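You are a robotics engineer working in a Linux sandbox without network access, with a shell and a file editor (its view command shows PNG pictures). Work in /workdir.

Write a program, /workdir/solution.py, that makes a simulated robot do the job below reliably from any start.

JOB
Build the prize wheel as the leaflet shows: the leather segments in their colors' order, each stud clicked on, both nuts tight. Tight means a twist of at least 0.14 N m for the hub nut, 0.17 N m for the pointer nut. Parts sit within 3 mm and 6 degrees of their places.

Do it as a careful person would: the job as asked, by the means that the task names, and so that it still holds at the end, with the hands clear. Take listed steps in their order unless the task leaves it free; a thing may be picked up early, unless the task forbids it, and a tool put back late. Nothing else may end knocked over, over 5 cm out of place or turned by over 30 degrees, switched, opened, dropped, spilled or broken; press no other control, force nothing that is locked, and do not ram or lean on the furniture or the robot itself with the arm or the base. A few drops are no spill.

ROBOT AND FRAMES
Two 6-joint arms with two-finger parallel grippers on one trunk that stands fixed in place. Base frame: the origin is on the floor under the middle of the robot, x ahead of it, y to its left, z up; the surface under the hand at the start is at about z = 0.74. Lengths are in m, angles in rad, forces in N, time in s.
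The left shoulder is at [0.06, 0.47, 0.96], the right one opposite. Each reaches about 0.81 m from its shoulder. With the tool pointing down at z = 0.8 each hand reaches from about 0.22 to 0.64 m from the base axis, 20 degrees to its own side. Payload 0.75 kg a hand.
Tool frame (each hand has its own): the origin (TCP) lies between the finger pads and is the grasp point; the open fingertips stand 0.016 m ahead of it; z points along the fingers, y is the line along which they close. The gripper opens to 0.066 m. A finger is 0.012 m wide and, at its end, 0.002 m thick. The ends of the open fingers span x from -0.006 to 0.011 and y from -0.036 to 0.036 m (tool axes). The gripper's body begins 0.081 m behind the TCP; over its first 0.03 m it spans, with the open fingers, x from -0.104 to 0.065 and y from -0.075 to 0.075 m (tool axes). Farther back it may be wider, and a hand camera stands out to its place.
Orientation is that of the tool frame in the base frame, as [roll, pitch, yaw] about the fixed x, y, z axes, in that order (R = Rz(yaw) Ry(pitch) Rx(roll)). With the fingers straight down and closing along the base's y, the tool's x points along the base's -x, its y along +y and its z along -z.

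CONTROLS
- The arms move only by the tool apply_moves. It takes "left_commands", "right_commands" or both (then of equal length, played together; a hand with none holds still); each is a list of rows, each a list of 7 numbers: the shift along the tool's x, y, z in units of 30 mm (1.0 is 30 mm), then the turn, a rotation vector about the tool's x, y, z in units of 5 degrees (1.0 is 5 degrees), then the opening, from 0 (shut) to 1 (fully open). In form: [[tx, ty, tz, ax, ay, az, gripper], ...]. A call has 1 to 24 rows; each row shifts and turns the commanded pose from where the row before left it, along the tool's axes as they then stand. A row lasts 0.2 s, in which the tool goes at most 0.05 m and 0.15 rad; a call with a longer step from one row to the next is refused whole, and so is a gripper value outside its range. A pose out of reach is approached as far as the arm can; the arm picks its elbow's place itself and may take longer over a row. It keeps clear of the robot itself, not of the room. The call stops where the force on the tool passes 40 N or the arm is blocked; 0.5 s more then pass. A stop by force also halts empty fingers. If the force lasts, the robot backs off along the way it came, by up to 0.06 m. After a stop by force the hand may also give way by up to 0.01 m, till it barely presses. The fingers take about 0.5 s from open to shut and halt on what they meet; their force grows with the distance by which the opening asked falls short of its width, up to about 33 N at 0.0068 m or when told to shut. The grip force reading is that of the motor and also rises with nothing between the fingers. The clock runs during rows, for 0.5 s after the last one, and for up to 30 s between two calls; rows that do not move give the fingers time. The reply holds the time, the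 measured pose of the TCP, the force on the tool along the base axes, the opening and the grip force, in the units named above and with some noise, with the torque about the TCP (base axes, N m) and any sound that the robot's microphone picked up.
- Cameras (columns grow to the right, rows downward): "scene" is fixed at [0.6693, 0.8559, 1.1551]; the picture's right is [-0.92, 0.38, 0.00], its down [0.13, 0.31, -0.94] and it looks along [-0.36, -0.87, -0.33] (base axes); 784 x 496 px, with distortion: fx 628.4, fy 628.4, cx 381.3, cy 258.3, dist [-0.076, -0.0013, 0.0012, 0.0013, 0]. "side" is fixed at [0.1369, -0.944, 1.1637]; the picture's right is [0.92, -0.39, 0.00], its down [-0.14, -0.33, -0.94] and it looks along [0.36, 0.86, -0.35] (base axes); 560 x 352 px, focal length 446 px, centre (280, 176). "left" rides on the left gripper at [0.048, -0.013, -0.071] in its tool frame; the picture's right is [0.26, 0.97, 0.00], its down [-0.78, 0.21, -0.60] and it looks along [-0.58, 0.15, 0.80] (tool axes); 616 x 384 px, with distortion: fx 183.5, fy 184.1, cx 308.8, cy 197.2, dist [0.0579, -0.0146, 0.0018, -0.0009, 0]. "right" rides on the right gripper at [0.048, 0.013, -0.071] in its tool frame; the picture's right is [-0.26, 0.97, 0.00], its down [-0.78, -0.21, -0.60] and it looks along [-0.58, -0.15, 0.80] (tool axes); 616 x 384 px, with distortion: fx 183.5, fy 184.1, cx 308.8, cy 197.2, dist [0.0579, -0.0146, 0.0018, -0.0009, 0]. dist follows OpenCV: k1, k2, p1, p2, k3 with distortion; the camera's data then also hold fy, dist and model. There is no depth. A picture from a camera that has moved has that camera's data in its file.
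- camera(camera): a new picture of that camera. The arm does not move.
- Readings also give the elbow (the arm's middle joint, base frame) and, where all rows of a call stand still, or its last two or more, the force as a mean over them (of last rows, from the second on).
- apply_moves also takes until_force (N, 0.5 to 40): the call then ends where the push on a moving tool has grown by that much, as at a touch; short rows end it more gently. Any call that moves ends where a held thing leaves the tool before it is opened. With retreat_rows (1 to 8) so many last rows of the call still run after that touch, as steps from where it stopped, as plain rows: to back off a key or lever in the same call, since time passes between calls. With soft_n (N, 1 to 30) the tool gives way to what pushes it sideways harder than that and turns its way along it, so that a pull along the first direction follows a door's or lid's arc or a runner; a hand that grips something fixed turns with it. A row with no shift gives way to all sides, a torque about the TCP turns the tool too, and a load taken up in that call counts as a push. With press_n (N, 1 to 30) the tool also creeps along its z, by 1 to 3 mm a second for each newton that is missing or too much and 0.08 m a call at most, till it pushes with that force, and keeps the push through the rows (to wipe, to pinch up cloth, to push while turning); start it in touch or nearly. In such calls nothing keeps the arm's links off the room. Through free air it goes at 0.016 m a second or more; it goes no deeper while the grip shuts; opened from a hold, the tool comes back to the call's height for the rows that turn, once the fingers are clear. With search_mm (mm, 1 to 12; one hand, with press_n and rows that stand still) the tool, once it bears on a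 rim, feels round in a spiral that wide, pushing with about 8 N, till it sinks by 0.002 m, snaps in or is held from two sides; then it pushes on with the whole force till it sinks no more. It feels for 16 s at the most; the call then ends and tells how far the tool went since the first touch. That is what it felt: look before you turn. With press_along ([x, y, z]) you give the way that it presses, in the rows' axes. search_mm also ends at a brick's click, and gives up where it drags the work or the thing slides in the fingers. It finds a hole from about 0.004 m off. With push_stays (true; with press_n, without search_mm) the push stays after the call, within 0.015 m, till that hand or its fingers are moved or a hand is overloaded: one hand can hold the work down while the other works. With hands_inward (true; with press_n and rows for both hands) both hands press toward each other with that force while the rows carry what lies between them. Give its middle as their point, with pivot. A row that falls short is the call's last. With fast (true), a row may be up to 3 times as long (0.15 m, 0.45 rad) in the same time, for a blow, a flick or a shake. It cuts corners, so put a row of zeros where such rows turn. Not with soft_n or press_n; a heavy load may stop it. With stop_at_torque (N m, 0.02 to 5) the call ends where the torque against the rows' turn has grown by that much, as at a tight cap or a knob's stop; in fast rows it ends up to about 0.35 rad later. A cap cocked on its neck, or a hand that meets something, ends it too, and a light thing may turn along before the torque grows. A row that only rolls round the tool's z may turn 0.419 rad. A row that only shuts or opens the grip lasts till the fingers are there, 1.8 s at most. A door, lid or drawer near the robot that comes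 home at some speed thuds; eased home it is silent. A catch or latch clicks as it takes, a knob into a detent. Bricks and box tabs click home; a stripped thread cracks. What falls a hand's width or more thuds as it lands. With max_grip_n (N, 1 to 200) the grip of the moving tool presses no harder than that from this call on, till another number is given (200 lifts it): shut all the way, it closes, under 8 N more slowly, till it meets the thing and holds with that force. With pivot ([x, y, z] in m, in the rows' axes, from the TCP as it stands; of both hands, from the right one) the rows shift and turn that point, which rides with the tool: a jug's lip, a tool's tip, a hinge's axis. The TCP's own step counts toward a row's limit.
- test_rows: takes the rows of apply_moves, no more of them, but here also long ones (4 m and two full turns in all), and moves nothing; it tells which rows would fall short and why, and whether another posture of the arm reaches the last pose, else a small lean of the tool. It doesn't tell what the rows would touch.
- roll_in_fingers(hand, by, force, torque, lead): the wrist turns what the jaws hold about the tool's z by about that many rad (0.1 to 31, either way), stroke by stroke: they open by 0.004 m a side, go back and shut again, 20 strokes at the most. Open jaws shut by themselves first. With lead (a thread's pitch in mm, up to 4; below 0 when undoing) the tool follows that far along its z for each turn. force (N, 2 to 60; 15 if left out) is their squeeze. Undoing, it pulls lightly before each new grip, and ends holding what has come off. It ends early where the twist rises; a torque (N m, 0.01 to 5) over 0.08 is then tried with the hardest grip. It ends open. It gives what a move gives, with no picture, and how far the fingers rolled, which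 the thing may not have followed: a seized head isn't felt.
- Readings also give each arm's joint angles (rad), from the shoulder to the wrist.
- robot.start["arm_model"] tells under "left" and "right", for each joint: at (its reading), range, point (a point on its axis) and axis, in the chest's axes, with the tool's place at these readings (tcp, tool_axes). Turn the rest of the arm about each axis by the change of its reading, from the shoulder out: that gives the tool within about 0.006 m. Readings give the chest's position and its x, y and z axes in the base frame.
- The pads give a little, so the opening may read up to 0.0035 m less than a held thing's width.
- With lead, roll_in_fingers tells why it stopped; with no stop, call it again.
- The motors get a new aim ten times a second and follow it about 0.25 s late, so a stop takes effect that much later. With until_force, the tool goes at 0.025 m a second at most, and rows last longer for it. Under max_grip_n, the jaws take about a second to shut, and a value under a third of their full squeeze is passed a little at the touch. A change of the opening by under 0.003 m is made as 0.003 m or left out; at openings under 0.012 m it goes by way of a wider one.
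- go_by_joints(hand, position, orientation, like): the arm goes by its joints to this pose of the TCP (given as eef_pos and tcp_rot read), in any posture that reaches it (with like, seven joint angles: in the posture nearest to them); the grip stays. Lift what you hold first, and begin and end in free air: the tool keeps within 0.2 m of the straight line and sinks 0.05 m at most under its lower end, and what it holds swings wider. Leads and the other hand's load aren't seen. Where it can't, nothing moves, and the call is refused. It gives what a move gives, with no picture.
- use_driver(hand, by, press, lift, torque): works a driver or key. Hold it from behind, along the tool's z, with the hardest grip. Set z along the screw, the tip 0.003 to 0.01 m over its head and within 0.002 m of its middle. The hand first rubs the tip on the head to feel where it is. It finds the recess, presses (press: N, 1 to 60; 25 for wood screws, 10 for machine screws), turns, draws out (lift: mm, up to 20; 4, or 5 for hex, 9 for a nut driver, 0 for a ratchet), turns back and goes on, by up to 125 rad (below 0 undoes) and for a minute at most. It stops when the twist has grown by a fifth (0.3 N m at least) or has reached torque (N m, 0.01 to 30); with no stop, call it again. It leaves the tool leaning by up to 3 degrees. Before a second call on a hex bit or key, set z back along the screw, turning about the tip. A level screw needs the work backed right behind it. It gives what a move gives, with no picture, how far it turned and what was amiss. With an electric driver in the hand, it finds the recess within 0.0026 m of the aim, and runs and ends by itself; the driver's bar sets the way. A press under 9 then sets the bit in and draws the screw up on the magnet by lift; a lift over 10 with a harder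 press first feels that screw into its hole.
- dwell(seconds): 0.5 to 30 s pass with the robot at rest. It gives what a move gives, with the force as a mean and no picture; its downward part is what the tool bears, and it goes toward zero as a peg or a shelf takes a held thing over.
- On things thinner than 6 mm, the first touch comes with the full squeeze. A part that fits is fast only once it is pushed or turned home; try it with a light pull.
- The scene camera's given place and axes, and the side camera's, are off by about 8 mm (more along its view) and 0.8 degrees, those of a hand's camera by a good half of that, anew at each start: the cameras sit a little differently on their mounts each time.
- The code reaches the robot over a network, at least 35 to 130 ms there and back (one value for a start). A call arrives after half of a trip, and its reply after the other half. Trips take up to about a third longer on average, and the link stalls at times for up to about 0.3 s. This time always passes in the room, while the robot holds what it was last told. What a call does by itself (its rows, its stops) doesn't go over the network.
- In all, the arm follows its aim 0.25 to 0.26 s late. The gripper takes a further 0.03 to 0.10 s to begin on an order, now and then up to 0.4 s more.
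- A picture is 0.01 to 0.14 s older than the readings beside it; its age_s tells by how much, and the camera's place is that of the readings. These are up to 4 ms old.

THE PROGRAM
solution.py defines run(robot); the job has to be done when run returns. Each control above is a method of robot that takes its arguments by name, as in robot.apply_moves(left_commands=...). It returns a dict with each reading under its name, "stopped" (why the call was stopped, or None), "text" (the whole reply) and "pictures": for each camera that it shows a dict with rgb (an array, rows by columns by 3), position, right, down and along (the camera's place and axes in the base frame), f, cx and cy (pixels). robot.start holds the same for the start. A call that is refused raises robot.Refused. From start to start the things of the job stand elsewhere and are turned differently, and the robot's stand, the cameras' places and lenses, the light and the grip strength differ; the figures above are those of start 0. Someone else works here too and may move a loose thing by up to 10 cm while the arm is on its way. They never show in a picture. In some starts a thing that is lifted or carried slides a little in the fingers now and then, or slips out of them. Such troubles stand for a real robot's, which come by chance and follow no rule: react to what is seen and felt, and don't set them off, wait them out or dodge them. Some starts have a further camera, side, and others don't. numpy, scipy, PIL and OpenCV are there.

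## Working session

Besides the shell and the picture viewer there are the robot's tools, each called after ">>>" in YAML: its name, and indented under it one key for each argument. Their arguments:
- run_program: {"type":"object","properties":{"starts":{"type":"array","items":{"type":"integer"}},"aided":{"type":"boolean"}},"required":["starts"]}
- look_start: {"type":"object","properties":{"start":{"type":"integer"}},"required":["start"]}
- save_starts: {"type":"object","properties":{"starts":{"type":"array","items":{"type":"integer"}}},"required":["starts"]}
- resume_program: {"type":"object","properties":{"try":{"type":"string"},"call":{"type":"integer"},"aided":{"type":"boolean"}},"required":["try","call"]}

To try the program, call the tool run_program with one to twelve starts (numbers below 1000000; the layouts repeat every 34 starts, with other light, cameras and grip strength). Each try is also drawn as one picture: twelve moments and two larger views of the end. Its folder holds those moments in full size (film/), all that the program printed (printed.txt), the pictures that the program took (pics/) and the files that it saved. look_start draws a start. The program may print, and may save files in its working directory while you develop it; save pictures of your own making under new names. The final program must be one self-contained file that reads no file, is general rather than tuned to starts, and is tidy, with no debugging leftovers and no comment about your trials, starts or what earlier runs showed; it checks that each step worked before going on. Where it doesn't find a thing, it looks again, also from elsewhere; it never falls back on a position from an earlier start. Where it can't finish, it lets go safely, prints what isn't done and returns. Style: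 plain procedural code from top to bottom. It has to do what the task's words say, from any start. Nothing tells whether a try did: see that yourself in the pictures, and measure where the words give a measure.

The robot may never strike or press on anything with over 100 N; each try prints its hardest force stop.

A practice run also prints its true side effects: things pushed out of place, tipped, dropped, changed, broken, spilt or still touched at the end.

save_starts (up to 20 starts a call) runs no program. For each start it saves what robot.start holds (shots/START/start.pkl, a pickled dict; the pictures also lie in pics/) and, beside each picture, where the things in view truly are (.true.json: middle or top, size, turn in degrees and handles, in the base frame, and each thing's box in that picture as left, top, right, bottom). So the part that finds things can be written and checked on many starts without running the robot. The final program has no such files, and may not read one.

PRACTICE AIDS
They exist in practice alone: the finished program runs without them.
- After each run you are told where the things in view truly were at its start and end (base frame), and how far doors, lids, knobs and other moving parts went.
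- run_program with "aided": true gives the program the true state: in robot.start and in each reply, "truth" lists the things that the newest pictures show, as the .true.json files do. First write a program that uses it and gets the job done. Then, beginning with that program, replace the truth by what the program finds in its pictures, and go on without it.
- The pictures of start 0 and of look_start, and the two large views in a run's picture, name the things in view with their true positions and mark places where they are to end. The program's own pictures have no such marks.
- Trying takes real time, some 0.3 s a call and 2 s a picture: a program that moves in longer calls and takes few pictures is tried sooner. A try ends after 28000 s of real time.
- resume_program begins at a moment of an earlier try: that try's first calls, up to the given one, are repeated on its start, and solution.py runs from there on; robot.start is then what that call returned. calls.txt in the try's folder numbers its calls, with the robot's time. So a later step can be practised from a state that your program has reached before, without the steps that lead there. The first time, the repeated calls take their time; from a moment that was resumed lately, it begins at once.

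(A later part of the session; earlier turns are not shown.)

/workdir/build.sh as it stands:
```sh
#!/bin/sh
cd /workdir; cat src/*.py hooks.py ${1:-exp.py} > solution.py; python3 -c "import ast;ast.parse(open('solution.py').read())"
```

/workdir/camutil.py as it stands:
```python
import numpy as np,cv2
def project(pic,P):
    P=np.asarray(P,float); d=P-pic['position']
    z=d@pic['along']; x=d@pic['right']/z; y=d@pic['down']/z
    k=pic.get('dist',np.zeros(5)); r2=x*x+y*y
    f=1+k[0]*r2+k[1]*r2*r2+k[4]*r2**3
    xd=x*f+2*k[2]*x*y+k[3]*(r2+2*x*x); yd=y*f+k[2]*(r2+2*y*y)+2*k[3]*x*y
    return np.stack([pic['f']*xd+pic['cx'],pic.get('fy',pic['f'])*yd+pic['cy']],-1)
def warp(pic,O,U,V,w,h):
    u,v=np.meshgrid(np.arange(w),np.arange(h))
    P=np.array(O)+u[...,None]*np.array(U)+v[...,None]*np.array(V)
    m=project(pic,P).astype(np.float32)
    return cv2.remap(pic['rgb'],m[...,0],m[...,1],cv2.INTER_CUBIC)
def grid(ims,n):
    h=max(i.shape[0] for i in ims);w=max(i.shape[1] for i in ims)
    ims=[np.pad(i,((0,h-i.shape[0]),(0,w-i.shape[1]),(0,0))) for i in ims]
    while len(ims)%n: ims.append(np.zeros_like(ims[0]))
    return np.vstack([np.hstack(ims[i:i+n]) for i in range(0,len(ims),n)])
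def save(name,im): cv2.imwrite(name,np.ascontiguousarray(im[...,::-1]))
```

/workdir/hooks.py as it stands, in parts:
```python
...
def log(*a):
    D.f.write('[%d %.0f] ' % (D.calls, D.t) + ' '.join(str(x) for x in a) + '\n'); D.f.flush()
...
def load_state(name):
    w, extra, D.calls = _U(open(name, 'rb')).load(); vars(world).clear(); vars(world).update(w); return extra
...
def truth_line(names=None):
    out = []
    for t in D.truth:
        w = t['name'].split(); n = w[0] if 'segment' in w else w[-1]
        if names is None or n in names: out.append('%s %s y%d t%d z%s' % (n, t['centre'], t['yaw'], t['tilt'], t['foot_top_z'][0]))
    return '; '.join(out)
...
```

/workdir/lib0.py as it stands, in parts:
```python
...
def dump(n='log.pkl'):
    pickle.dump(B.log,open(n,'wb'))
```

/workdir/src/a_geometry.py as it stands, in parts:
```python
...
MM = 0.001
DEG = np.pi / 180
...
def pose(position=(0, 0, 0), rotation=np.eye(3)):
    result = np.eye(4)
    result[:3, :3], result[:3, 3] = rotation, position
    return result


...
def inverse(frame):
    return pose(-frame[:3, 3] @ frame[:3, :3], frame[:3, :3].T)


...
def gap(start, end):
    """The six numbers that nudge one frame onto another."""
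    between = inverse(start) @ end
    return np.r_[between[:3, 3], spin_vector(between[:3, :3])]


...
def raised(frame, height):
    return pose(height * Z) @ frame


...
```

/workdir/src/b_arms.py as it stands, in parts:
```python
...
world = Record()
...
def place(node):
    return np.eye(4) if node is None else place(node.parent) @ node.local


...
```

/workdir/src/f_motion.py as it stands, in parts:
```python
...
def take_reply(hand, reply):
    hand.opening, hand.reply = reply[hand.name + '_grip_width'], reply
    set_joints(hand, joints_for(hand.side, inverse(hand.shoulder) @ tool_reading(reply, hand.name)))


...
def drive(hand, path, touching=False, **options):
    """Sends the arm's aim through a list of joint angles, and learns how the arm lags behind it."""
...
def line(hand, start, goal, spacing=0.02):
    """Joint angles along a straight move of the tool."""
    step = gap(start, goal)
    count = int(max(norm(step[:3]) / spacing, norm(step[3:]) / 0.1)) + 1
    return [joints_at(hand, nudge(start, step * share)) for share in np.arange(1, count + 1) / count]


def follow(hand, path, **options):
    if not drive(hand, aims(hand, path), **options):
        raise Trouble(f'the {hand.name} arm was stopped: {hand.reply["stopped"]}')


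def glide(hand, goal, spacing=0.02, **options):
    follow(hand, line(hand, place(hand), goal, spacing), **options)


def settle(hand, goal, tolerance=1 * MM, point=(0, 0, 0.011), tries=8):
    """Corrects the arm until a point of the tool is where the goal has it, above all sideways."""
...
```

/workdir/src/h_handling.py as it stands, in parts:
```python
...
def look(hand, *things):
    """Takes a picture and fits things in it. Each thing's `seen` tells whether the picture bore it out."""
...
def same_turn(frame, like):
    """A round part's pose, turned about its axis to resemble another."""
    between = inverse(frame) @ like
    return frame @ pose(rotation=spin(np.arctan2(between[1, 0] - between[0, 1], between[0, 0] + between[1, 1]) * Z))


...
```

View /workdir/runs/009_start0/film.png

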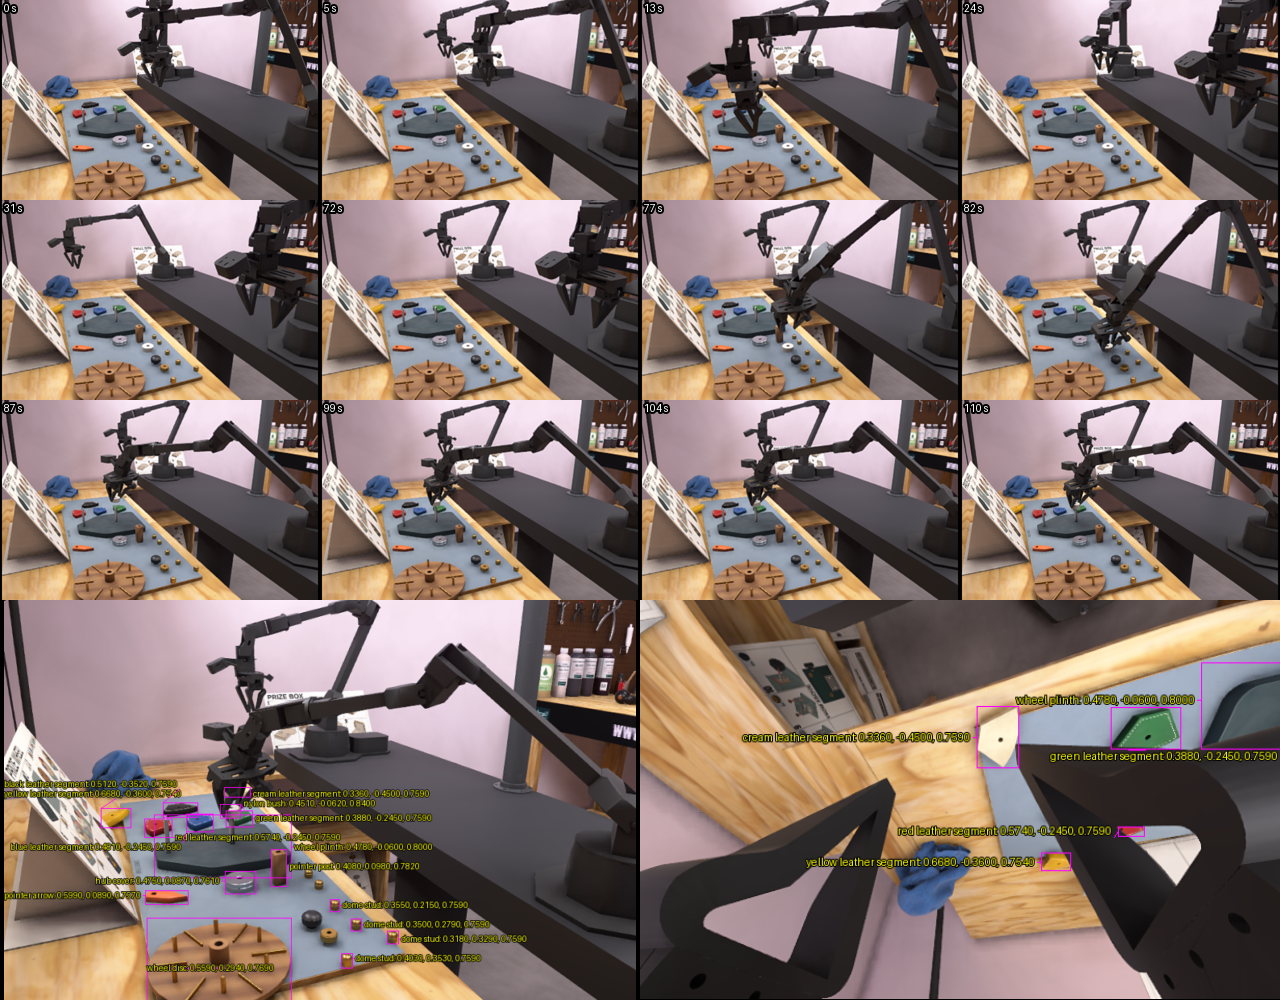

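```bash
cd /workdir && rm st_survey.pkl; tail -5 runs/009_start0/calls.txt | cut -c1-200; cat > exp.py <<'E'
def rel(hand, thing, target):
    return gap(target, place(thing)) * np.r_[[1e3] * 3, [1 / DEG] * 3]
def force(hand): return np.array(hand.reply[hand.name + '_ft_force'])
def experiment(robot):
    load_state('/workdir/runs/009_start0/st_end.pkl')
    T = world.things; bush, plinth = T['bush'], T['plinth']; hand = world.hands['left']
    seat = lambda: same_turn(place(plinth) @ pose(19 * MM * Z), place(bush))
    follow(hand, line(hand, place(hand), raised(place(hand), 0.03)), touching=True)
    R = []
    def step(q, tag, rows=1):
        drive(hand, [q] * rows); r = hand.reply
        R.append((tag, r['time'], q.copy(), hand.joints.copy(), np.array(r['left_joint angles'] if 'left_joint angles' in r else r['left_joints']), np.array(r['left_eef_pos']), np.array(r['left_tcp_rot']), force(hand)))
    log(list(hand.reply.keys()))
    q0 = hand.command.copy()
    for j in range(5):
        s = np.eye(6)[j] * (3e-3, 4e-3, 3e-3, 3e-3, 3e-3)[j] * (-1 if j in (1, 2) else 1)
        q = hand.command.copy()
        for d in [2] * 4 + [0, 0] + [-1] * 10 + [0, 0] + [1] * 10 + [-8]:
            q = q + d * s; step(q, j)
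    pickle.dump(R, open('id.pkl', 'wb'))
    tool = raised(seat(), 0.0625) @ inverse(bush.local)
    settle(hand, pose([0.001, -0.001, 0.008]) @ tool); glide(hand, pose([0.001, -0.001, 0]) @ tool)
    log('before', rel(hand, bush, seat()), force(hand))
    down = (-place(hand)[2, :3]).tolist()
    take_reply(hand, robot.apply_moves(left_commands=[[0] * 7] * 2, press_n=6, search_mm=4, press_along=down))
    log('after', rel(hand, bush, seat()), force(hand), hand.reply['text'])
    look(hand, bush, plinth); log(rel(hand, bush, seat()), truth_line(['bush', 'plinth']))
    for k in range(3):
        take_reply(hand, robot.apply_moves(left_commands=[[0] * 7] * 2)); log('still', rel(hand, bush, seat()), force(hand))
E
./build.sh
```

```text
66 107.1 s apply_moves
67 107.9 s apply_moves
68 108.7 s apply_moves
69 109.5 s apply_moves
70 109.6 s camera
```

>>> resume_program:
  try: "009_start0"
  call: 70
  aided: true

```text
start 0: the program ran to its end; ended at 245 s after 160 calls; force stops 0; side effects: pw bush is still touched; picture: runs/010_start0/film.png
truly, at the start (base frame, m): wheel plinth middle [0.478, -0.06, 0.8], turned -90.0 degrees; nylon bush middle [0.402, 0.165, 0.76], turned -90.0 degrees; wheel disc middle [0.559, 0.294, 0.769], turned 171.0 degrees; red leather segment middle [0.574, -0.245, 0.759], turned 0.0 degrees; cream leather segment middle [0.336, -0.45, 0.759], turned 70.0 degrees; blue leather segment middle [0.481, -0.245, 0.759], turned 0.0 degrees; yellow leather segment middle [0.668, -0.36, 0.754], turned 134.0 degrees; black leather segment middle [0.512, -0.352, 0.759], turned 98.0 degrees; green leather segment middle [0.388, -0.245, 0.759], turned 0.0 degrees; hub cover middle [0.475, 0.087, 0.761], turned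 -57.0 degrees; pointer post middle [0.408, 0.098, 0.782], turned -90.0 degrees; pointer arrow middle [0.599, 0.089, 0.757], turned -118.0 degrees; dome stud middle [0.403, 0.353, 0.759], turned -83.0 degrees; dome stud middle [0.35, 0.279, 0.759], turned -90.0 degrees; dome stud middle [0.318, 0.329, 0.759], turned 81.0 degrees; dome stud middle [0.355, 0.215, 0.759], turned 77.0 degrees
truly, at the end (base frame, m): wheel plinth middle [0.478, -0.061, 0.8], turned -90.0 degrees; nylon bush middle [0.451, -0.061, 0.78], turned -75.0 degrees; wheel disc middle [0.559, 0.294, 0.769], turned 171.0 degrees; red leather segment middle [0.574, -0.245, 0.759], turned 0.0 degrees; cream leather segment middle [0.336, -0.45, 0.759], turned 70.0 degrees; blue leather segment middle [0.481, -0.245, 0.759], turned 0.0 degrees; yellow leather segment middle [0.668, -0.36, 0.754], turned 134.0 degrees; black leather segment middle [0.512, -0.352, 0.759], turned 98.0 degrees; green leather segment middle [0.388, -0.245, 0.759], turned 0.0 degrees; hub cover middle [0.475, 0.087, 0.761], turned -57.0 degrees; pointer post middle [0.408, 0.098, 0.782], turned -90.0 degrees; pointer arrow middle [0.599, 0.089, 0.757], turned -118.0 degrees; dome stud middle [0.403, 0.353, 0.759], turned -83.0 degrees; dome stud middle [0.35, 0.279, 0.759], turned -90.0 degrees; dome stud middle [0.318, 0.329, 0.759], turned 81.0 degrees; dome stud middle [0.355, 0.215, 0.759], turned 77.0 degrees
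calls 230 pics 1 real 255
```

```bash
cd /workdir && cat runs/010_start0/log.txt | cut -c1-500; cat > t5.py <<'E'
from dev import *
R=pickle.load(open('runs/010_start0/id.pkl','rb'))
q0=R[0][2];m0=R[0][3];p0=R[0][5]
for tag,t,q,m,jr,p,rot,f in R:
    print(tag,'%.1f'%t,'cmd %6.1f'%((q-q0)[tag]*1e3),'lag',((m-q)*1e3).round(1),'p',((p-p0)*1e3).round(1),f, np.delete(jr,2))
E
python3 t5.py
```

```text
[71 111] ['stopped', 'text', 'time', 'left_eef_pos', 'left_tcp_rot', 'left_ft_force', 'left_wrist_torque', 'left_grip_width', 'left_grasp_force', 'left_joint angles', 'left_elbow', 'right_eef_pos', 'right_tcp_rot', 'right_ft_force', 'right_wrist_torque', 'right_grip_width', 'right_grasp_force', 'right_joint angles', 'right_elbow', "left joints allow a turn about the tool's z of", 'chest position', 'chest axes', 'truth', 'pictures']
[225 234] before [-0.529 -0.889 63.307 -0.026 -0.044  0.   ] [ 3.3 -5.8  2.6]
[226 242]    REPLY apply_moves {'press_n': 6, 'search_mm': 4, 'press_along': [0.4385176667770366, 0.0009002024345413008, 0.8987221180988052]} stopped in row 2 (left hand): it sank and bears again, or is held from two sides; the commanded pose is now the measured one ['the left tool went since the first touch: [0.0007, -0.0006, -0.0587]', 'stopped in row 2 (left hand): it sank and bears again, or is held from two sides; the commanded pose is now the measured one']
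[226 242] after [ 1.211 -1.72   0.032  0.709  0.27  -0.   ] [-1.8  3.5  1.4] time: 241.8
left_eef_pos: [0.4446, -0.0714, 0.7976]
left_tcp_rot: [3.128, 0.504, 2.11]
left_ft_force: [-1.8, 3.5, 1.4]
left_mean force: [-5.3, 6.27, 5.92]
left_wrist_torque: [0.05, 0.03, -0.07]
left_grip_width: 0.0359
left_grasp_force: 33.2
left_joint angles: [0.946, 1.0, 0.0, 0.909, 0.04, 0.73, -0.106]
left_elbow: [0.2271, 0.2388, 1.072]
right_eef_pos: [0.2797, -0.4957, 0.9793]
right_tcp_rot: [3.119, 0.024, 3.107]
right_ft_force: [0.3, -0.9, 0.0]
right_mean force: [0.08, 0.06, -0.05]
right_wrist_torque: [0.0, -0.02, -0.01]
right_grip_width: 0.066
right_grasp_force: 0.1
right_joint angles: [-0.14, -0.436, 0.0, 2.271, 0.026, 1.286, -0.113]
right_elbow: [-0.0118, -0.46, 1.2569]
left joints allow a turn about the tool's z of: [2.967, -3.142]
the left tool went since the first touch: [0.0007, -0.0006, -0.0587]
chest position: [-0.0002, 0.0001, 0.96]
chest axes: [[1.0, 0.0, 0.0001], [0.0, 1.0, -0.0001], [-0.0001, 0.0001, 1.0]]
stopped in row 2 (left hand): it sank and bears again, or is held from two sides; the commanded pose is now the measured one
[227 242] [ 0.954 -1.469  0.169  0.757  0.282  0.   ] plinth [0.478, -0.061, 0.8] y-90 t0 z0.752; bush [0.451, -0.061, 0.78] y-75 t0 z0.772
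[228 243] still [ 0.981 -1.534  0.172  0.817  0.237  0.   ] [-1.5  4.1  0.7]
[229 244] still [ 0.981 -1.534  0.172  0.817  0.237  0.   ] [-1.8  2.3  0.3]
[230 245] still [ 0.981 -1.534  0.172  0.817  0.237  0.   ] [-1.3  2.6  0.3]
[230 245] END 1 pics 255 s real
0 111.6 cmd    0.0 lag [-2.5 25.1  4.7 -3.3  1.7  6.3] p [0. 0. 0.] [ 1.7 -0.8 -5.3] [ 0.946  0.881  0.869  0.024  0.871 -0.08 ]
0 112.5 cmd    6.0 lag [-2.2 25.1 -1.5 -4.3  7.8  8.2] p [-3.1 -2.6  1.8] [-2.2  3.5 -5.2] [ 0.953  0.88   0.864  0.024  0.876 -0.08 ]
0 113.4 cmd   12.0 lag [-3.2 23.3 -2.7 -4.2 -3.2  6.8] p [-4.5 -6.4  4.6] [ 11.6 -15.7  -2.7] [ 0.958  0.881  0.859  0.023  0.869 -0.079]
0 114.2 cmd   18.0 lag [-1.2 25.2 -8.  -7.5  6.   7. ] p [-8.8 -8.7  4.5] [ 3.8 -4.4 -3.1] [ 0.965  0.88   0.859  0.019  0.874 -0.079]
0 115.0 cmd   18.0 lag [-1.  25.2 -8.6 -7.7  6.6  7.4] p [-8.9 -8.8  4.7] [  8.5 -10.1  -2.5] [ 0.967  0.88   0.857  0.019  0.874 -0.079]
0 115.8 cmd   18.0 lag [-1.  25.1 -8.8 -7.7  6.9  7.4] p [-8.9 -8.8  4.8] [ 7.7 -9.5 -2.6] [ 0.967  0.88   0.857  0.019  0.874 -0.079]
0 116.5 cmd   15.0 lag [ 2.2 24.6 -8.6 -7.8  7.1  7.6] p [-9.  -8.8  5. ] [  9.7 -13.8  -1.8] [ 0.967  0.88   0.859  0.019  0.874 -0.079]
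0 117.4 cmd   12.0 lag [ 5.6 22.3 -5.2 -8.   6.   8. ] p [-9.4 -8.6  5.3] [ 2.7 -4.5 -2. ] [ 0.967  0.88   0.859  0.021  0.874 -0.08 ]
0 118.2 cmd    9.0 lag [ 6.4 23.  -6.5 -6.6  6.7  5.2] p [-8.3 -8.   5.3] [ 1.2 -4.6 -2.6] [ 0.963  0.878  0.859  0.023  0.874 -0.084]
0 119.0 cmd    6.0 lag [ 4.8 23.8 -8.7 -3.6  8.2 -0.5] p [-6.1 -6.7  5.5] [ 5.5 -9.9 -3. ] [ 0.96   0.878  0.859  0.026  0.874 -0.089]
0 119.8 cmd    3.0 lag [ 6.3 21.3 -3.2 -5.3  1.   0.1] p [-4.9 -6.1  5.7] [  9.5 -13.9  -1.9] [ 0.958  0.878  0.859  0.023  0.873 -0.086]
0 120.6 cmd    0.0 lag [ 5.4 21.2 -3.8 -3.6  8.9 -1. ] p [-3.7 -3.8  5.2] [-3.   3.3 -3.8] [ 0.955  0.876  0.86   0.023  0.878 -0.087]
0 121.4 cmd   -3.0 lag [ 5.2 19.7 -1.3 -1.4  1.   1. ] p [-1.7 -3.5  6. ] [ 6.3 -8.7 -2.4] [ 0.951  0.876  0.86   0.028  0.873 -0.087]
0 122.2 cmd   -6.0 lag [ 4.2 21.9 -6.1  1.8  3.9 -1.9] p [ 0.3 -2.6  6.2] [  6.6 -11.3  -1.3] [ 0.948  0.876  0.86   0.03   0.871 -0.087]
0 123.0 cmd   -9.0 lag [ 6.1 21.6 -5.8  0.5 -1.2 -2. ] p [ 1.6 -2.7  6.8] [ 10.5 -14.6  -0.9] [ 0.946  0.876  0.86   0.028  0.867 -0.089]
0 123.9 cmd  -12.0 lag [ 4.4 20.5 -4.5  2.3 -1.4 -3.7] p [ 3.8 -0.9  7. ] [ 5.1 -7.4 -2.7] [ 0.942  0.876  0.862  0.028  0.866 -0.089]
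0 124.7 cmd  -12.0 lag [ 4.3 18.4 -0.4  2.3 -2.3 -3.8] p [ 3.5 -0.4  6.9] [ 0.4 -0.1 -2.9] [ 0.942  0.874  0.862  0.028  0.869 -0.089]
0 125.5 cmd  -12.0 lag [ 4.2 18.5 -1.3  2.3 -1.5 -3.9] p [ 3.6 -0.4  7.1] [-0.2  0.1 -2.6] [ 0.942  0.874  0.86   0.028  0.869 -0.089]
0 126.2 cmd   -9.0 lag [ 1.4 19.8 -4.9  1.3  1.7 -0.5] p [ 3.7 -0.5  7.3] [ 4.7 -5.7 -1.4] [ 0.942  0.874  0.86   0.028  0.869 -0.086]
0 127.0 cmd   -6.0 lag [-1.7 19.5 -4.7  2.1  6.9  0.5] p [3.1 0.2 6.9] [-3.3  5.3 -2.3] [ 0.942  0.874  0.86   0.03   0.874 -0.086]
0 127.8 cmd   -3.0 lag [-4.6 19.7 -6.   2.   8.1  0.7] p [3.1 0.1 7.2] [-3.4  6.  -3.2] [ 0.942  0.874  0.86   0.03   0.874 -0.086]
0 128.6 cmd    0.0 lag [-4.5 17.9 -3.2 -0.5 -0.1  3.4] p [ 2.3 -1.6  8.1] [ 10.9 -12.9  -0.2] [ 0.944  0.876  0.859  0.03   0.869 -0.086]
0 129.4 cmd    3.0 lag [-2.5 19.  -4.9 -1.6 -1.6  2.5] p [ 0.  -3.9  8.2] [  8.6 -11.9  -0.7] [ 0.949  0.874  0.859  0.028  0.869 -0.084]
0 130.2 cmd    6.0 lag [-3.5 19.3 -5.5 -1.8  0.6  2.5] p [-1.2 -4.4  8. ] [ 4.2 -4.3 -2.4] [ 0.951  0.874  0.859  0.026  0.869 -0.082]
0 131.0 cmd    9.0 lag [-2.  19.9 -7.6 -5.5  9.   3.5] p [-3.8 -5.   7.6] [-1.9  5.  -2.2] [ 0.956  0.874  0.859  0.021  0.876 -0.082]
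0 131.8 cmd   12.0 lag [-2.4 19.3 -7.3 -7.4 11.   3.4] p [-5.2 -5.5  7.6] [-4.5  6.4 -4.1] [ 0.958  0.874  0.859  0.019  0.878 -0.082]
0 132.6 cmd   15.0 lag [-2.6 19.8 -8.3 -1.3 10.   3.7] p [-7.3 -7.4  7.8] [ 4.6 -6.7 -1.9] [ 0.962  0.874  0.857  0.026  0.878 -0.082]
0 133.4 cmd   18.0 lag [-5.3 17.7 -4.9  2.6  7.   3.2] p [-8.  -7.8  8.2] [ 1.5 -0.6 -2.7] [ 0.962  0.874  0.857  0.031  0.876 -0.084]
0 134.2 cmd   -6.0 lag [ 3.3 18.4 -5.5 -2.2 -0.5  1.8] p [ 1.8 -2.6  8.7] [ 10.1 -16.   -0.8] [ 0.946  0.874  0.86   0.026  0.867 -0.086]
1 134.9 cmd   -8.0 lag [ 1.8 24.6 -1.2 -2.2  7.   2. ] p [ 1.4 -0.3  7.4] [ 0.2 -0.2 -3.7] [ 0.944  0.873  0.862  0.026  0.878 -0.086]
1 135.7 cmd  -16.0 lag [ 1.7 32.6 -2.8 -1.   9.7  2.9] p [ 1.2 -0.3  7.8] [ 0.7 -1.2 -5.6] [ 0.944  0.873  0.862  0.028  0.88  -0.086]
1 136.5 cmd  -24.0 lag [ 1.3 32.1 -5.5 -0.2 14.   0.7] p [ 1.6 -0.6 14.1] [-0.1  0.7 -4.8] [ 0.944  0.864  0.86   0.028  0.88  -0.086]
1 137.3 cmd  -32.0 lag [ 2.  26.8 -2.9 -3.   8.4  1.9] p [ 2.3 -1.6 22.5] [  8.  -10.5  -3.4] [ 0.944  0.852  0.859  0.026  0.878 -0.086]
1 138.1 cmd  -32.0 lag [ 1.9 26.6 -4.5 -2.6  6.2  1.7] p [ 2.7 -2.2 23.5] [  9.2 -13.6  -2.8] [ 0.944  0.85   0.859  0.026  0.876 -0.086]
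1 138.9 cmd  -32.0 lag [ 1.9 26.4 -4.9 -2.6  6.8  1.7] p [ 2.7 -2.2 23.7] [  9.  -13.5  -1.2] [ 0.944  0.85   0.859  0.026  0.876 -0.086]
1 139.7 cmd  -28.0 lag [ 1.6 21.6 -1.2 -0.5 -0.9  1.8] p [ 3.  -2.7 23.6] [ 11.7 -16.8   0.1] [ 0.944  0.85   0.862  0.026  0.867 -0.086]
1 140.5 cmd  -24.0 lag [ 1.7 18.8 -3.9  0.9  4.7  1.8] p [ 2.5 -2.5 23.3] [-0.4 -0.1 -2.6] [ 0.944  0.848  0.864  0.03   0.871 -0.086]
1 141.3 cmd  -20.0 lag [ 1.3 12.6 -0.6  0.1  8.5 -0.7] p [ 2.1 -1.3 23. ] [-5.1  7.4 -2.5] [ 0.944  0.848  0.864  0.026  0.878 -0.086]
1 142.1 cmd  -16.0 lag [ 1.7  7.9  0.9 -2.3  3.5  1.3] p [ 2.5 -1.7 23.4] [-1.3  0.7 -1. ] [ 0.944  0.848  0.862  0.026  0.874 -0.086]
1 142.8 cmd  -12.0 lag [ 1.7  4.6 -0.5 -2.3  4.2  1.3] p [ 2.6 -1.8 23.4] [-1.5  1.6 -0.8] [ 0.944  0.848  0.864  0.026  0.873 -0.086]
1 143.6 cmd   -8.0 lag [ 1.7  0.6 -0.1 -2.6  5.8  1.4] p [ 2.4 -1.5 23.1] [-4.1  5.8  0.5] [ 0.944  0.848  0.864  0.026  0.874 -0.086]
1 144.4 cmd   -4.0 lag [ 1.7 -3.5  0.6 -2.   0.3  1.2] p [ 2.8 -2.2 23.5] [ 2.  -1.9  2.7] [ 0.944  0.85   0.862  0.026  0.871 -0.086]
1 145.2 cmd    0.0 lag [ 1.5 -1.9  0.4 -3.1  6.7  1.3] p [ 2.2 -0.9 19.1] [-10.6  15.7  -0.8] [ 0.944  0.855  0.864  0.024  0.876 -0.086]
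1 146.0 cmd    4.0 lag [ 1.3 -6.1  1.4 -2.4  1.1  0.8] p [ 2.7 -1.5 19.5] [-3.9  5.3  1.6] [ 0.944  0.855  0.862  0.024  0.871 -0.086]
1 146.8 cmd    8.0 lag [ 1.  -3.5  0.3  1.6  3.8 -1.5] p [ 2.  -1.2 15.2] [-9.5 10.7 -0.1] [ 0.944  0.86   0.862  0.028  0.874 -0.086]
1 147.6 cmd    8.0 lag [ 0.8 -3.1 -0.1  1.7  3.8 -1.7] p [ 2.1 -1.2 15.1] [-7.8 10.7  0.4] [ 0.944  0.862  0.862  0.028  0.874 -0.086]
1 148.4 cmd    8.0 lag [ 0.9 -2.7 -0.9  1.6  4.2 -1.6] p [ 2.1 -1.3 15.1] [-8.3 11.4  0.3] [ 0.944  0.862  0.862  0.026  0.874 -0.086]
1 149.2 cmd    4.0 lag [ 1.2  2.2 -2.8  0.3  9.2  0.3] p [ 1.8 -0.9 14.8] [-9.8 13.2 -0.6] [ 0.944  0.862  0.862  0.026  0.878 -0.086]
1 149.9 cmd    0.0 lag [ 1.2  4.9 -8.9  0.2 16.5  0.6] p [ 1.9 -1.  17.3] [-11.7  15.5  -2.1] [ 0.944  0.86   0.855  0.028  0.885 -0.086]
1 150.7 cmd   -4.0 lag [ 1.6  7.8 -6.7  1.8  4.5  0.9] p [ 2.5 -2.6 18.4] [ 1.5 -1.6  0.9] [ 0.944  0.862  0.853  0.03   0.876 -0.086]
1 151.6 cmd   -8.0 lag [ 0.9 13.1 -6.7  0.5  2.1 -1.4] p [ 3.2 -2.5 17.8] [  7.9 -11.4   0.7] [ 0.944  0.862  0.855  0.026  0.873 -0.086]
1 152.4 cmd  -12.0 lag [ 1.1 17.9 -9.  -0.5 10.6 -0.7] p [ 2.6 -1.7 17.3] [ 0.4 -1.9 -2.6] [ 0.944  0.862  0.857  0.026  0.878 -0.086]
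1 153.2 cmd  -16.0 lag [ 1.  20.9 -7.  -0.2  7.6 -1. ] p [ 2.7 -1.8 17.5] [ 2.5 -3.3 -2.1] [ 0.944  0.862  0.857  0.026  0.878 -0.086]
1 154.0 cmd  -20.0 lag [ 1.  25.2 -8.7 -0.4 11.  -0.8] p [ 2.6 -1.6 17.6] [ 1.4 -1.5 -3.4] [ 0.944  0.86   0.857  0.026  0.878 -0.086]
1 154.8 cmd  -24.0 lag [  1.5  29.  -10.4  -1.3   5.9   0.3] p [ 3.2 -2.7 19. ] [ 10.9 -15.7  -2.4] [ 0.944  0.86   0.853  0.026  0.874 -0.086]
1 155.6 cmd  -28.0 lag [  1.9  32.7 -13.   -1.8  10.7   1. ] p [ 2.9 -2.6 19.7] [ 5.5 -8.4 -5.1] [ 0.944  0.859  0.853  0.026  0.878 -0.086]
1 156.4 cmd  -32.0 lag [ 1.6 26.4 -8.8 -0.2  1.8  1.8] p [ 3.6 -3.6 25.8] [ 13.  -18.8  -0.1] [ 0.944  0.852  0.853  0.028  0.873 -0.086]
1 157.2 cmd    0.0 lag [ 1.6 -3.4 -7.6 -0.4  0.4  1.9] p [ 3.5 -3.5 24. ] [-0.7  1.3  3.1] [ 0.944  0.853  0.853  0.028  0.873 -0.086]
2 158.0 cmd   -6.0 lag [ 1.8 -1.  -3.1 -1.3  6.6  2.4] p [ 3.  -2.8 22.4] [-9.8 13.1  0. ] [ 0.944  0.855  0.855  0.028  0.876 -0.086]
2 158.8 cmd  -12.0 lag [ 1.6  1.4 -1.6 -3.6  8.5  0.4] p [ 3.7 -2.9 22.4] [-9.8 13.4 -1.1] [ 0.944  0.86   0.846  0.024  0.881 -0.086]
2 159.6 cmd  -18.0 lag [ 1.6  4.4 -3.6 -1.6  5.6  1.1] p [ 4.6 -4.7 23.9] [-1.9  2.5  1.4] [ 0.944  0.86   0.845  0.028  0.873 -0.086]
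2 160.5 cmd  -24.0 lag [ 1.3  4.7 -4.6  0.9 13.4 -0.7] p [ 4.5 -4.9 25.7] [-11.9  15.3  -2.3] [ 0.944  0.859  0.838  0.028  0.88  -0.086]
2 161.3 cmd  -24.0 lag [ 1.2  3.7 -6.9  1.  15.8 -0.7] p [ 4.6 -5.  27.1] [-11.4  15.6  -0.8] [ 0.944  0.859  0.834  0.028  0.883 -0.086]
2 162.1 cmd  -24.0 lag [ 1.3  2.3 -4.1  1.2 12.3 -0.8] p [ 4.6 -5.1 27.2] [-10.9  15.3  -1.5] [ 0.944  0.86   0.834  0.028  0.883 -0.086]
2 162.9 cmd  -21.0 lag [  1.6   4.6 -10.9  -1.4  11.7   1.3] p [ 5.2 -5.6 27.3] [-1.5  2.2  1.3] [ 0.944  0.86   0.833  0.028  0.88  -0.086]
2 163.7 cmd  -18.0 lag [  1.4   5.  -11.9  -0.8   5.3   0.8] p [ 5.6 -6.1 26.9] [ 5.6 -6.7  3.2] [ 0.944  0.86   0.834  0.028  0.874 -0.086]
2 164.5 cmd  -15.0 lag [  1.5   6.1 -10.7  -0.9   2.    0.7] p [ 5.4 -5.8 24.8] [ 4.7 -7.2  2.4] [ 0.944  0.86   0.841  0.028  0.869 -0.086]
2 165.3 cmd  -12.0 lag [ 1.3  4.6 -9.7 -2.  10.4  1. ] p [ 4.3 -3.9 23.3] [-5.9  8.9  0.2] [ 0.944  0.86   0.841  0.026  0.88  -0.086]
2 166.1 cmd   -9.0 lag [  1.1   4.  -11.2  -1.3   5.6   0.5] p [ 4.7 -4.3 23.6] [ 3.1 -3.9  2.6] [ 0.944  0.86   0.841  0.026  0.876 -0.086]
2 166.9 cmd   -6.0 lag [ 1.   5.7 -7.3 -1.3 -1.   0.1] p [ 4.5 -3.9 20.4] [ 6.6 -7.9  3. ] [ 0.944  0.862  0.85   0.026  0.869 -0.086]
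2 167.7 cmd   -3.0 lag [ 1.8  4.4 -8.4 -4.3  9.2  0.8] p [ 3.2 -2.3 19.4] [-4.7  7.7 -0.4] [ 0.944  0.862  0.852  0.024  0.878 -0.086]
2 168.5 cmd    0.0 lag [ 1.4  6.2 -7.8 -3.9  3.7  0.1] p [ 3.4 -2.2 17.3] [ 6.3 -9.5  0.9] [ 0.944  0.862  0.857  0.024  0.873 -0.086]
2 169.2 cmd    3.0 lag [ 1.8  6.4 -5.3 -4.2 -0.8  0.5] p [ 3.  -2.  15.5] [ 6.3 -9.2  1.1] [ 0.944  0.862  0.862  0.024  0.867 -0.086]
2 170.0 cmd    6.0 lag [ 1.   5.8 -7.   0.9  3.8 -0.2] p [ 2.2 -1.3 14.9] [-2.3  2.5  0.1] [ 0.944  0.862  0.862  0.028  0.873 -0.086]
2 170.8 cmd    6.0 lag [ 1.   5.8 -7.   0.9  3.8 -0.2] p [ 2.2 -1.3 14.9] [-2.3  2.4 -0.5] [ 0.944  0.862  0.862  0.028  0.873 -0.086]
2 171.6 cmd    6.0 lag [ 1.1  5.6 -6.3  0.9  3.3 -0.1] p [ 2.1 -1.3 14.8] [-1.6  2.6 -0.6] [ 0.944  0.862  0.862  0.028  0.873 -0.086]
2 172.4 cmd    3.0 lag [ 1.1  5.9 -4.3  0.2 10.   0.3] p [ 1.6 -0.5 14.3] [-7.8 11.7 -1.4] [ 0.944  0.862  0.862  0.028  0.878 -0.086]
2 173.2 cmd    0.0 lag [ 1.5  5.9 -3.6 -4.  12.   1.6] p [ 2.  -0.4 15. ] [-5.7  7.1 -1. ] [ 0.944  0.862  0.86   0.024  0.881 -0.086]
2 174.0 cmd   -3.0 lag [ 1.7  7.2 -3.3 -2.2  6.6  2.5] p [ 2.5 -1.8 15.8] [-2.8  3.4 -1. ] [ 0.944  0.862  0.86   0.028  0.874 -0.086]
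2 174.8 cmd   -6.0 lag [ 1.2  6.7 -5.6  0.7 12.4 -1.4] p [ 2.5 -2.  17.6] [-11.2  13.3  -1.8] [ 0.944  0.862  0.855  0.028  0.88  -0.086]
2 175.6 cmd   -9.0 lag [ 1.2  5.4 -3.4  2.9  5.6 -0.9] p [ 3.1 -3.3 19.5] [ 2.  -3.7  1.3] [ 0.944  0.862  0.852  0.03   0.874 -0.086]
2 176.4 cmd  -12.0 lag [ 1.2  4.6  1.4  2.7  6.6 -0.8] p [ 2.8 -2.9 19.2] [-4.8  7.3 -0.9] [ 0.944  0.862  0.852  0.03   0.876 -0.086]
2 177.2 cmd  -15.0 lag [ 1.1  5.2  1.5  0.2  8.9 -0.9] p [ 3.3 -2.8 19.8] [-9.1 13.2 -1.8] [ 0.944  0.862  0.85   0.026  0.878 -0.086]
2 178.0 cmd  -18.0 lag [ 1.1  4.9  4.6  2.6  5.1 -1.6] p [ 3.4 -3.5 20.3] [-3.1  3.   0. ] [ 0.944  0.862  0.848  0.03   0.876 -0.086]
2 178.8 cmd  -21.0 lag [ 0.8  5.  -5.9  2.8 15.6 -1.5] p [ 4.1 -4.3 24.6] [-10.2  14.9  -2.2] [ 0.944  0.86   0.838  0.03   0.883 -0.086]
2 179.8 cmd  -24.0 lag [ 1.6  5.9 -4.8 -1.8 12.3  1.3] p [ 4.8 -4.9 25.1] [-3.6  5.3 -0.6] [ 0.944  0.862  0.836  0.026  0.881 -0.086]
2 180.5 cmd    0.0 lag [ 0.9  5.7 -5.2  2.9  2.2 -1.3] p [ 2.7 -2.4 16.8] [  6.5 -10.5   0.9] [ 0.944  0.862  0.857  0.03   0.871 -0.086]
3 181.3 cmd    6.0 lag [ 1.3  5.4 -3.4 -3.7  3.6 -0.8] p [ 2.2 -2.  16.1] [-1.6  1.4 -1.2] [ 0.944  0.862  0.857  0.03   0.874 -0.086]
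3 182.1 cmd   12.0 lag [ 1.6  6.7 -6.2 -3.7  0.6  0. ] p [ 1.9 -3.5 16.7] [ 6.3 -7.7  2.4] [ 0.944  0.862  0.857  0.037  0.871 -0.086]
3 182.9 cmd   18.0 lag [ 1.1  5.8 -4.6 -4.7 10.3 -1.2] p [ 0.4 -2.2 15.7] [-4.9  6.8 -0.1] [ 0.944  0.862  0.859  0.04   0.881 -0.087]
3 183.7 cmd   24.0 lag [ 0.6  5.4 -3.9 -3.1 10.5 -2.1] p [-0.4 -2.6 15.7] [-8.7 12.  -2.1] [ 0.944  0.862  0.859  0.047  0.881 -0.087]
3 184.5 cmd   24.0 lag [ 0.7  5.8 -4.9 -3.2 11.1 -1.9] p [-0.4 -2.7 15.8] [-8.4 10.6 -0.9] [ 0.944  0.862  0.857  0.049  0.881 -0.087]
3 185.3 cmd   24.0 lag [ 0.6  6.  -5.6 -3.1 11.6 -2.1] p [-0.3 -2.7 15.9] [-7.9 10.7 -1.2] [ 0.944  0.862  0.857  0.049  0.881 -0.087]
3 186.1 cmd   21.0 lag [ 0.7  6.4 -6.6 -0.2 12.3 -1.9] p [-0.3 -2.8 16. ] [-7.5 10.3 -2.3] [ 0.944  0.862  0.857  0.049  0.881 -0.087]
3 186.9 cmd   18.0 lag [ 1.1  6.9 -7.7  0.9  9.6 -1.2] p [ 0.1 -3.3 16.3] [-1.3  2.1  0.2] [ 0.944  0.864  0.855  0.047  0.88  -0.087]
3 187.7 cmd   15.0 lag [ 1.1  6.9 -7.7  3.9  9.6 -1.2] p [ 0.1 -3.3 16.3] [-0.9  0.6 -0.2] [ 0.944  0.864  0.855  0.045  0.88  -0.087]
3 188.4 cmd   12.0 lag [ 1.   7.2 -8.5  7.  10.2 -1.4] p [ 0.2 -3.3 16.4] [-3.5  2.6  1.3] [ 0.944  0.862  0.855  0.045  0.878 -0.087]
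3 189.2 cmd    9.0 lag [ 1.5  6.6 -7.6 -2.7  9.  -0.5] p [ 1.5 -2.4 16.5] [-3.4  4.5 -0.9] [ 0.944  0.864  0.855  0.035  0.878 -0.087]
3 190.0 cmd    6.0 lag [ 1.4  6.9 -8.2  0.4  9.3 -0.7] p [ 1.6 -2.4 16.5] [-0.4  0.   0.7] [ 0.944  0.864  0.855  0.035  0.878 -0.087]
3 190.8 cmd    3.0 lag [ 1.4  6.1 -6.8  3.4  8.7 -0.6] p [ 1.5 -2.3 16.5] [-9.6 12.9 -1.6] [ 0.944  0.862  0.855  0.035  0.878 -0.087]
3 191.6 cmd   -0.0 lag [ 1.3  6.4 -7.4  6.5  8.9 -0.8] p [ 1.6 -2.3 16.5] [-3.3  2.7  1. ] [ 0.944  0.864  0.855  0.035  0.88  -0.087]
3 192.4 cmd   -3.0 lag [ 1.3  6.3 -6.9 -2.2  8.8  1.5] p [ 3.  -1.2 16.4] [-8.5 11.5 -1.2] [ 0.944  0.864  0.855  0.024  0.88  -0.086]
3 193.2 cmd   -6.0 lag [ 1.2  6.9 -8.5  0.9  9.8  1.5] p [ 3.1 -1.3 16.5] [-8.9 13.  -0.7] [ 0.944  0.864  0.855  0.024  0.88  -0.086]
3 194.0 cmd   -6.0 lag [ 1.2  6.9 -8.7  0.9 10.   1.5] p [ 3.1 -1.3 16.6] [-9.3 12.6 -1.4] [ 0.944  0.864  0.853  0.024  0.88  -0.086]
3 194.8 cmd   -6.0 lag [ 1.2  6.7 -8.4  1.   8.9  1.3] p [ 3.2 -1.4 16.7] [-8.2 11.6 -0.9] [ 0.944  0.864  0.853  0.024  0.88  -0.086]
3 195.6 cmd   -3.0 lag [  1.1   7.4 -10.   -2.    9.8   1.3] p [ 3.3 -1.5 16.8] [-2.2  3.5  0.3] [ 0.944  0.864  0.853  0.024  0.88  -0.086]
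3 196.3 cmd   -0.0 lag [  1.1   7.4 -10.   -5.    9.8   1.3] p [ 3.3 -1.5 16.8] [-3.   3.1 -0.8] [ 0.944  0.864  0.853  0.024  0.88  -0.086]
3 197.1 cmd    3.0 lag [ 0.6  7.3 -8.9  1.6  7.5 -1.8] p [ 2.5 -2.3 16.7] [-3.1  3.8 -0.3] [ 0.944  0.864  0.853  0.031  0.878 -0.087]
3 197.9 cmd    6.0 lag [  0.7   8.4 -11.3  -1.5   8.8  -1.7] p [ 2.6 -2.5 16.8] [ 0.9 -1.1  1.2] [ 0.944  0.864  0.853  0.031  0.878 -0.087]
3 198.7 cmd    9.0 lag [ 0.5  7.2 -8.3 -3.9  3.  -2.3] p [ 2.9 -2.8 17. ] [ 5.2 -8.2  0.8] [ 0.944  0.864  0.852  0.031  0.874 -0.087]
3 199.5 cmd   12.0 lag [  1.    8.5 -11.7   4.3   9.9  -1.3] p [ 0.9 -3.6 16.8] [-1.1  1.3 -0.3] [ 0.944  0.864  0.853  0.044  0.878 -0.087]
3 200.3 cmd   15.0 lag [  1.5   8.3 -11.2  -1.6   9.4   0.9] p [ 1.  -3.5 16.8] [-5.   6.5 -1.5] [ 0.944  0.864  0.853  0.042  0.878 -0.087]
3 201.1 cmd   18.0 lag [ 1.   7.6 -9.6 -3.3  6.6 -1.1] p [ 1.2 -3.6 16.9] [ 3.9 -5.2  0.8] [ 0.944  0.864  0.852  0.042  0.878 -0.087]
3 201.9 cmd   21.0 lag [  1.5   9.2 -12.9  -0.5   5.7   1.6] p [ 0.7 -4.9 17.3] [ 4.1 -7.8  0.3] [ 0.944  0.864  0.853  0.049  0.873 -0.087]
3 202.6 cmd   24.0 lag [  1.6   9.  -12.1  -3.6   5.1   1.7] p [ 0.6 -4.9 17.2] [ 3.9 -7.3  2.3] [ 0.944  0.864  0.853  0.051  0.873 -0.087]
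3 203.4 cmd   -0.0 lag [  0.6   8.8 -10.7   2.9   5.6  -1.6] p [ 3.1 -2.6 16.6] [ 1.9 -0.4  0.7] [ 0.944  0.864  0.853  0.03   0.874 -0.087]
4 204.2 cmd    6.0 lag [ 1.4  7.1 -0.5 -1.7 -6.2  1.8] p [ 2.6 -1.6 14.2] [  7.9 -10.7   1.2] [ 0.944  0.866  0.86   0.028  0.873 -0.086]
4 205.0 cmd   12.0 lag [ 0.4  7.8 -1.3  5.5 -0.6 -2.1] p [ 1.1 -0.4 12.9] [-0.7 -0.3 -1.3] [ 0.944  0.864  0.862  0.031  0.881 -0.087]
4 205.8 cmd   18.0 lag [ 0.8  8.3 -3.2 -2.6  7.3 -0.3] p [ 0.7  1.8 11.9] [-3.6  4.9 -1.6] [ 0.944  0.864  0.862  0.024  0.894 -0.087]
4 206.6 cmd   24.0 lag [ 1.3  7.3 -0.6 -3.6  5.7  0.6] p [-0.2  2.7 11.1] [-8.4 10.4 -0.8] [ 0.944  0.864  0.862  0.024  0.901 -0.087]
4 207.4 cmd   24.0 lag [ 1.3  8.9 -4.6 -3.9 10.1  0.8] p [-0.2  2.7 11.2] [-8.1 10.1 -2.1] [ 0.944  0.864  0.86   0.024  0.902 -0.087]
4 208.1 cmd   24.0 lag [ 1.2  7.9 -2.4 -3.6  6.9  0.6] p [-0.1  2.6 11.3] [-6.5 10.  -1.3] [ 0.944  0.864  0.86   0.024  0.902 -0.087]
4 208.9 cmd   21.0 lag [ 1.1  7.8 -2.9 -0.4  5.7  0.2] p [ 0.1  1.7 12. ] [ 2.4 -1.4  0.2] [ 0.944  0.864  0.86   0.028  0.897 -0.087]
4 209.7 cmd   18.0 lag [ 1.   7.3 -2.3 -0.3  8.6  0.1] p [ 0.1  1.8 12.1] [-8.6 11.4 -1.6] [ 0.944  0.864  0.86   0.028  0.897 -0.087]
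4 210.5 cmd   15.0 lag [ 0.9  7.4 -4.7 -0.6 15.8  0.3] p [ 0.   2.  12.5] [-9.5 13.3 -2.2] [ 0.944  0.864  0.859  0.028  0.901 -0.087]
4 211.3 cmd   12.0 lag [ 1.2  7.3 -8.   1.7 11.5  1. ] p [ 0.8  0.1 14.7] [-5.   6.1  0.4] [ 0.944  0.864  0.853  0.031  0.895 -0.087]
4 212.1 cmd    9.0 lag [ 1.3  7.1 -9.  -1.7 10.4  1.7] p [ 1.7 -0.4 15.6] [-4.4  5.2 -1.3] [ 0.944  0.864  0.853  0.028  0.89  -0.087]
4 212.9 cmd    6.0 lag [ 1.3  7.1 -9.  -1.7 13.4  1.7] p [ 1.7 -0.4 15.6] [-3.3  6.9 -0.1] [ 0.944  0.864  0.853  0.028  0.89  -0.087]
4 213.7 cmd    3.0 lag [  0.9   9.2 -12.6  -1.1  14.9  -0.7] p [ 2.4 -1.  15.8] [-0.5  2.6 -0.1] [ 0.944  0.864  0.853  0.026  0.887 -0.087]
4 214.5 cmd    0.0 lag [  1.3   9.3 -13.   -0.1   6.2   1. ] p [ 3.3 -2.9 17.1] [ 6.1 -9.8  0.7] [ 0.944  0.866  0.852  0.03   0.874 -0.087]
4 215.2 cmd   -3.0 lag [  1.3   9.4 -12.9  -0.1   9.    1. ] p [ 3.3 -2.9 17. ] [ 5.2 -7.6  0.6] [ 0.944  0.864  0.853  0.03   0.873 -0.087]
4 216.0 cmd   -6.0 lag [  0.9   9.3 -12.3   1.4  12.6  -0.3] p [ 3.2 -2.7 16.8] [-2.9  3.6  0.2] [ 0.944  0.864  0.853  0.03   0.874 -0.087]
4 216.8 cmd   -6.0 lag [  0.9   9.3 -12.3   1.4  12.6  -0.3] p [ 3.2 -2.7 16.8] [-2.6  4.1 -0.1] [ 0.944  0.864  0.853  0.03   0.874 -0.087]
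4 217.6 cmd   -6.0 lag [  0.7   9.6 -12.9   1.5  12.9  -0.5] p [ 3.3 -2.7 16.8] [-2.8  3.6 -0.6] [ 0.944  0.864  0.853  0.03   0.874 -0.087]
4 218.4 cmd   -3.0 lag [  0.6   9.2 -12.1   1.6   9.6  -0.7] p [ 3.3 -2.6 16.8] [-2.4  3.5 -0.2] [ 0.944  0.864  0.853  0.03   0.874 -0.087]
4 219.2 cmd    0.0 lag [ 0.8  8.6 -9.   1.5  4.  -0.5] p [ 3.1 -2.5 16.2] [  7.5 -11.4   2.1] [ 0.944  0.866  0.855  0.03   0.873 -0.087]
4 220.0 cmd    3.0 lag [ 0.7  8.5 -7.2  1.6 -0.7 -0.7] p [ 3.1 -2.4 15.7] [  7.7 -11.    1.2] [ 0.944  0.866  0.857  0.03   0.871 -0.087]
4 220.8 cmd    6.0 lag [ 0.2  8.5 -6.7 -0.1 13.7 -2.2] p [ 1.7  0.4 13.7] [-8.9 12.7 -1.4] [ 0.944  0.864  0.857  0.028  0.888 -0.087]
4 221.6 cmd    9.0 lag [ 0.3  8.9 -7.7 -0.1 11.3 -2. ] p [ 1.7  0.3 13.8] [-8.3 10.5 -2. ] [ 0.944  0.864  0.857  0.028  0.888 -0.087]
4 222.3 cmd   12.0 lag [ 0.8  8.8 -7.1  0.2  1.9 -1.7] p [ 2.  -0.7 14.3] [ 4.5 -6.8  1.2] [ 0.944  0.866  0.855  0.028  0.885 -0.087]
4 223.2 cmd   15.0 lag [ 0.7  9.5 -8.5  0.3 -0.5 -1.8] p [ 2.1 -0.8 14.3] [ 5.6 -6.2  0.9] [ 0.944  0.866  0.857  0.028  0.883 -0.087]
4 223.9 cmd   18.0 lag [ 0.8  9.7 -5.   2.9  4.1 -0.2] p [ 0.5  0.6 12. ] [-3.   2.  -1.4] [ 0.944  0.864  0.86   0.031  0.89  -0.089]
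4 224.7 cmd   21.0 lag [ 0.7  9.3 -4.2  3.   0.7 -0.4] p [ 0.5  0.7 12. ] [-1.6  2.2 -0.6] [ 0.944  0.866  0.86   0.031  0.89  -0.089]
4 225.5 cmd   24.0 lag [ 0.5  8.9 -2.7  4.1 -0.3 -1.3] p [ 0.1  1.2 11.5] [ 0.6 -0.5 -0.8] [ 0.944  0.866  0.86   0.031  0.895 -0.089]
4 226.3 cmd    0.0 lag [ 1.   8.8 -4.2 -1.   9.8 -0.8] p [ 2.1 -0.7 13.5] [-2.5  4.6 -0.5] [ 0.944  0.864  0.86   0.028  0.878 -0.087]
```

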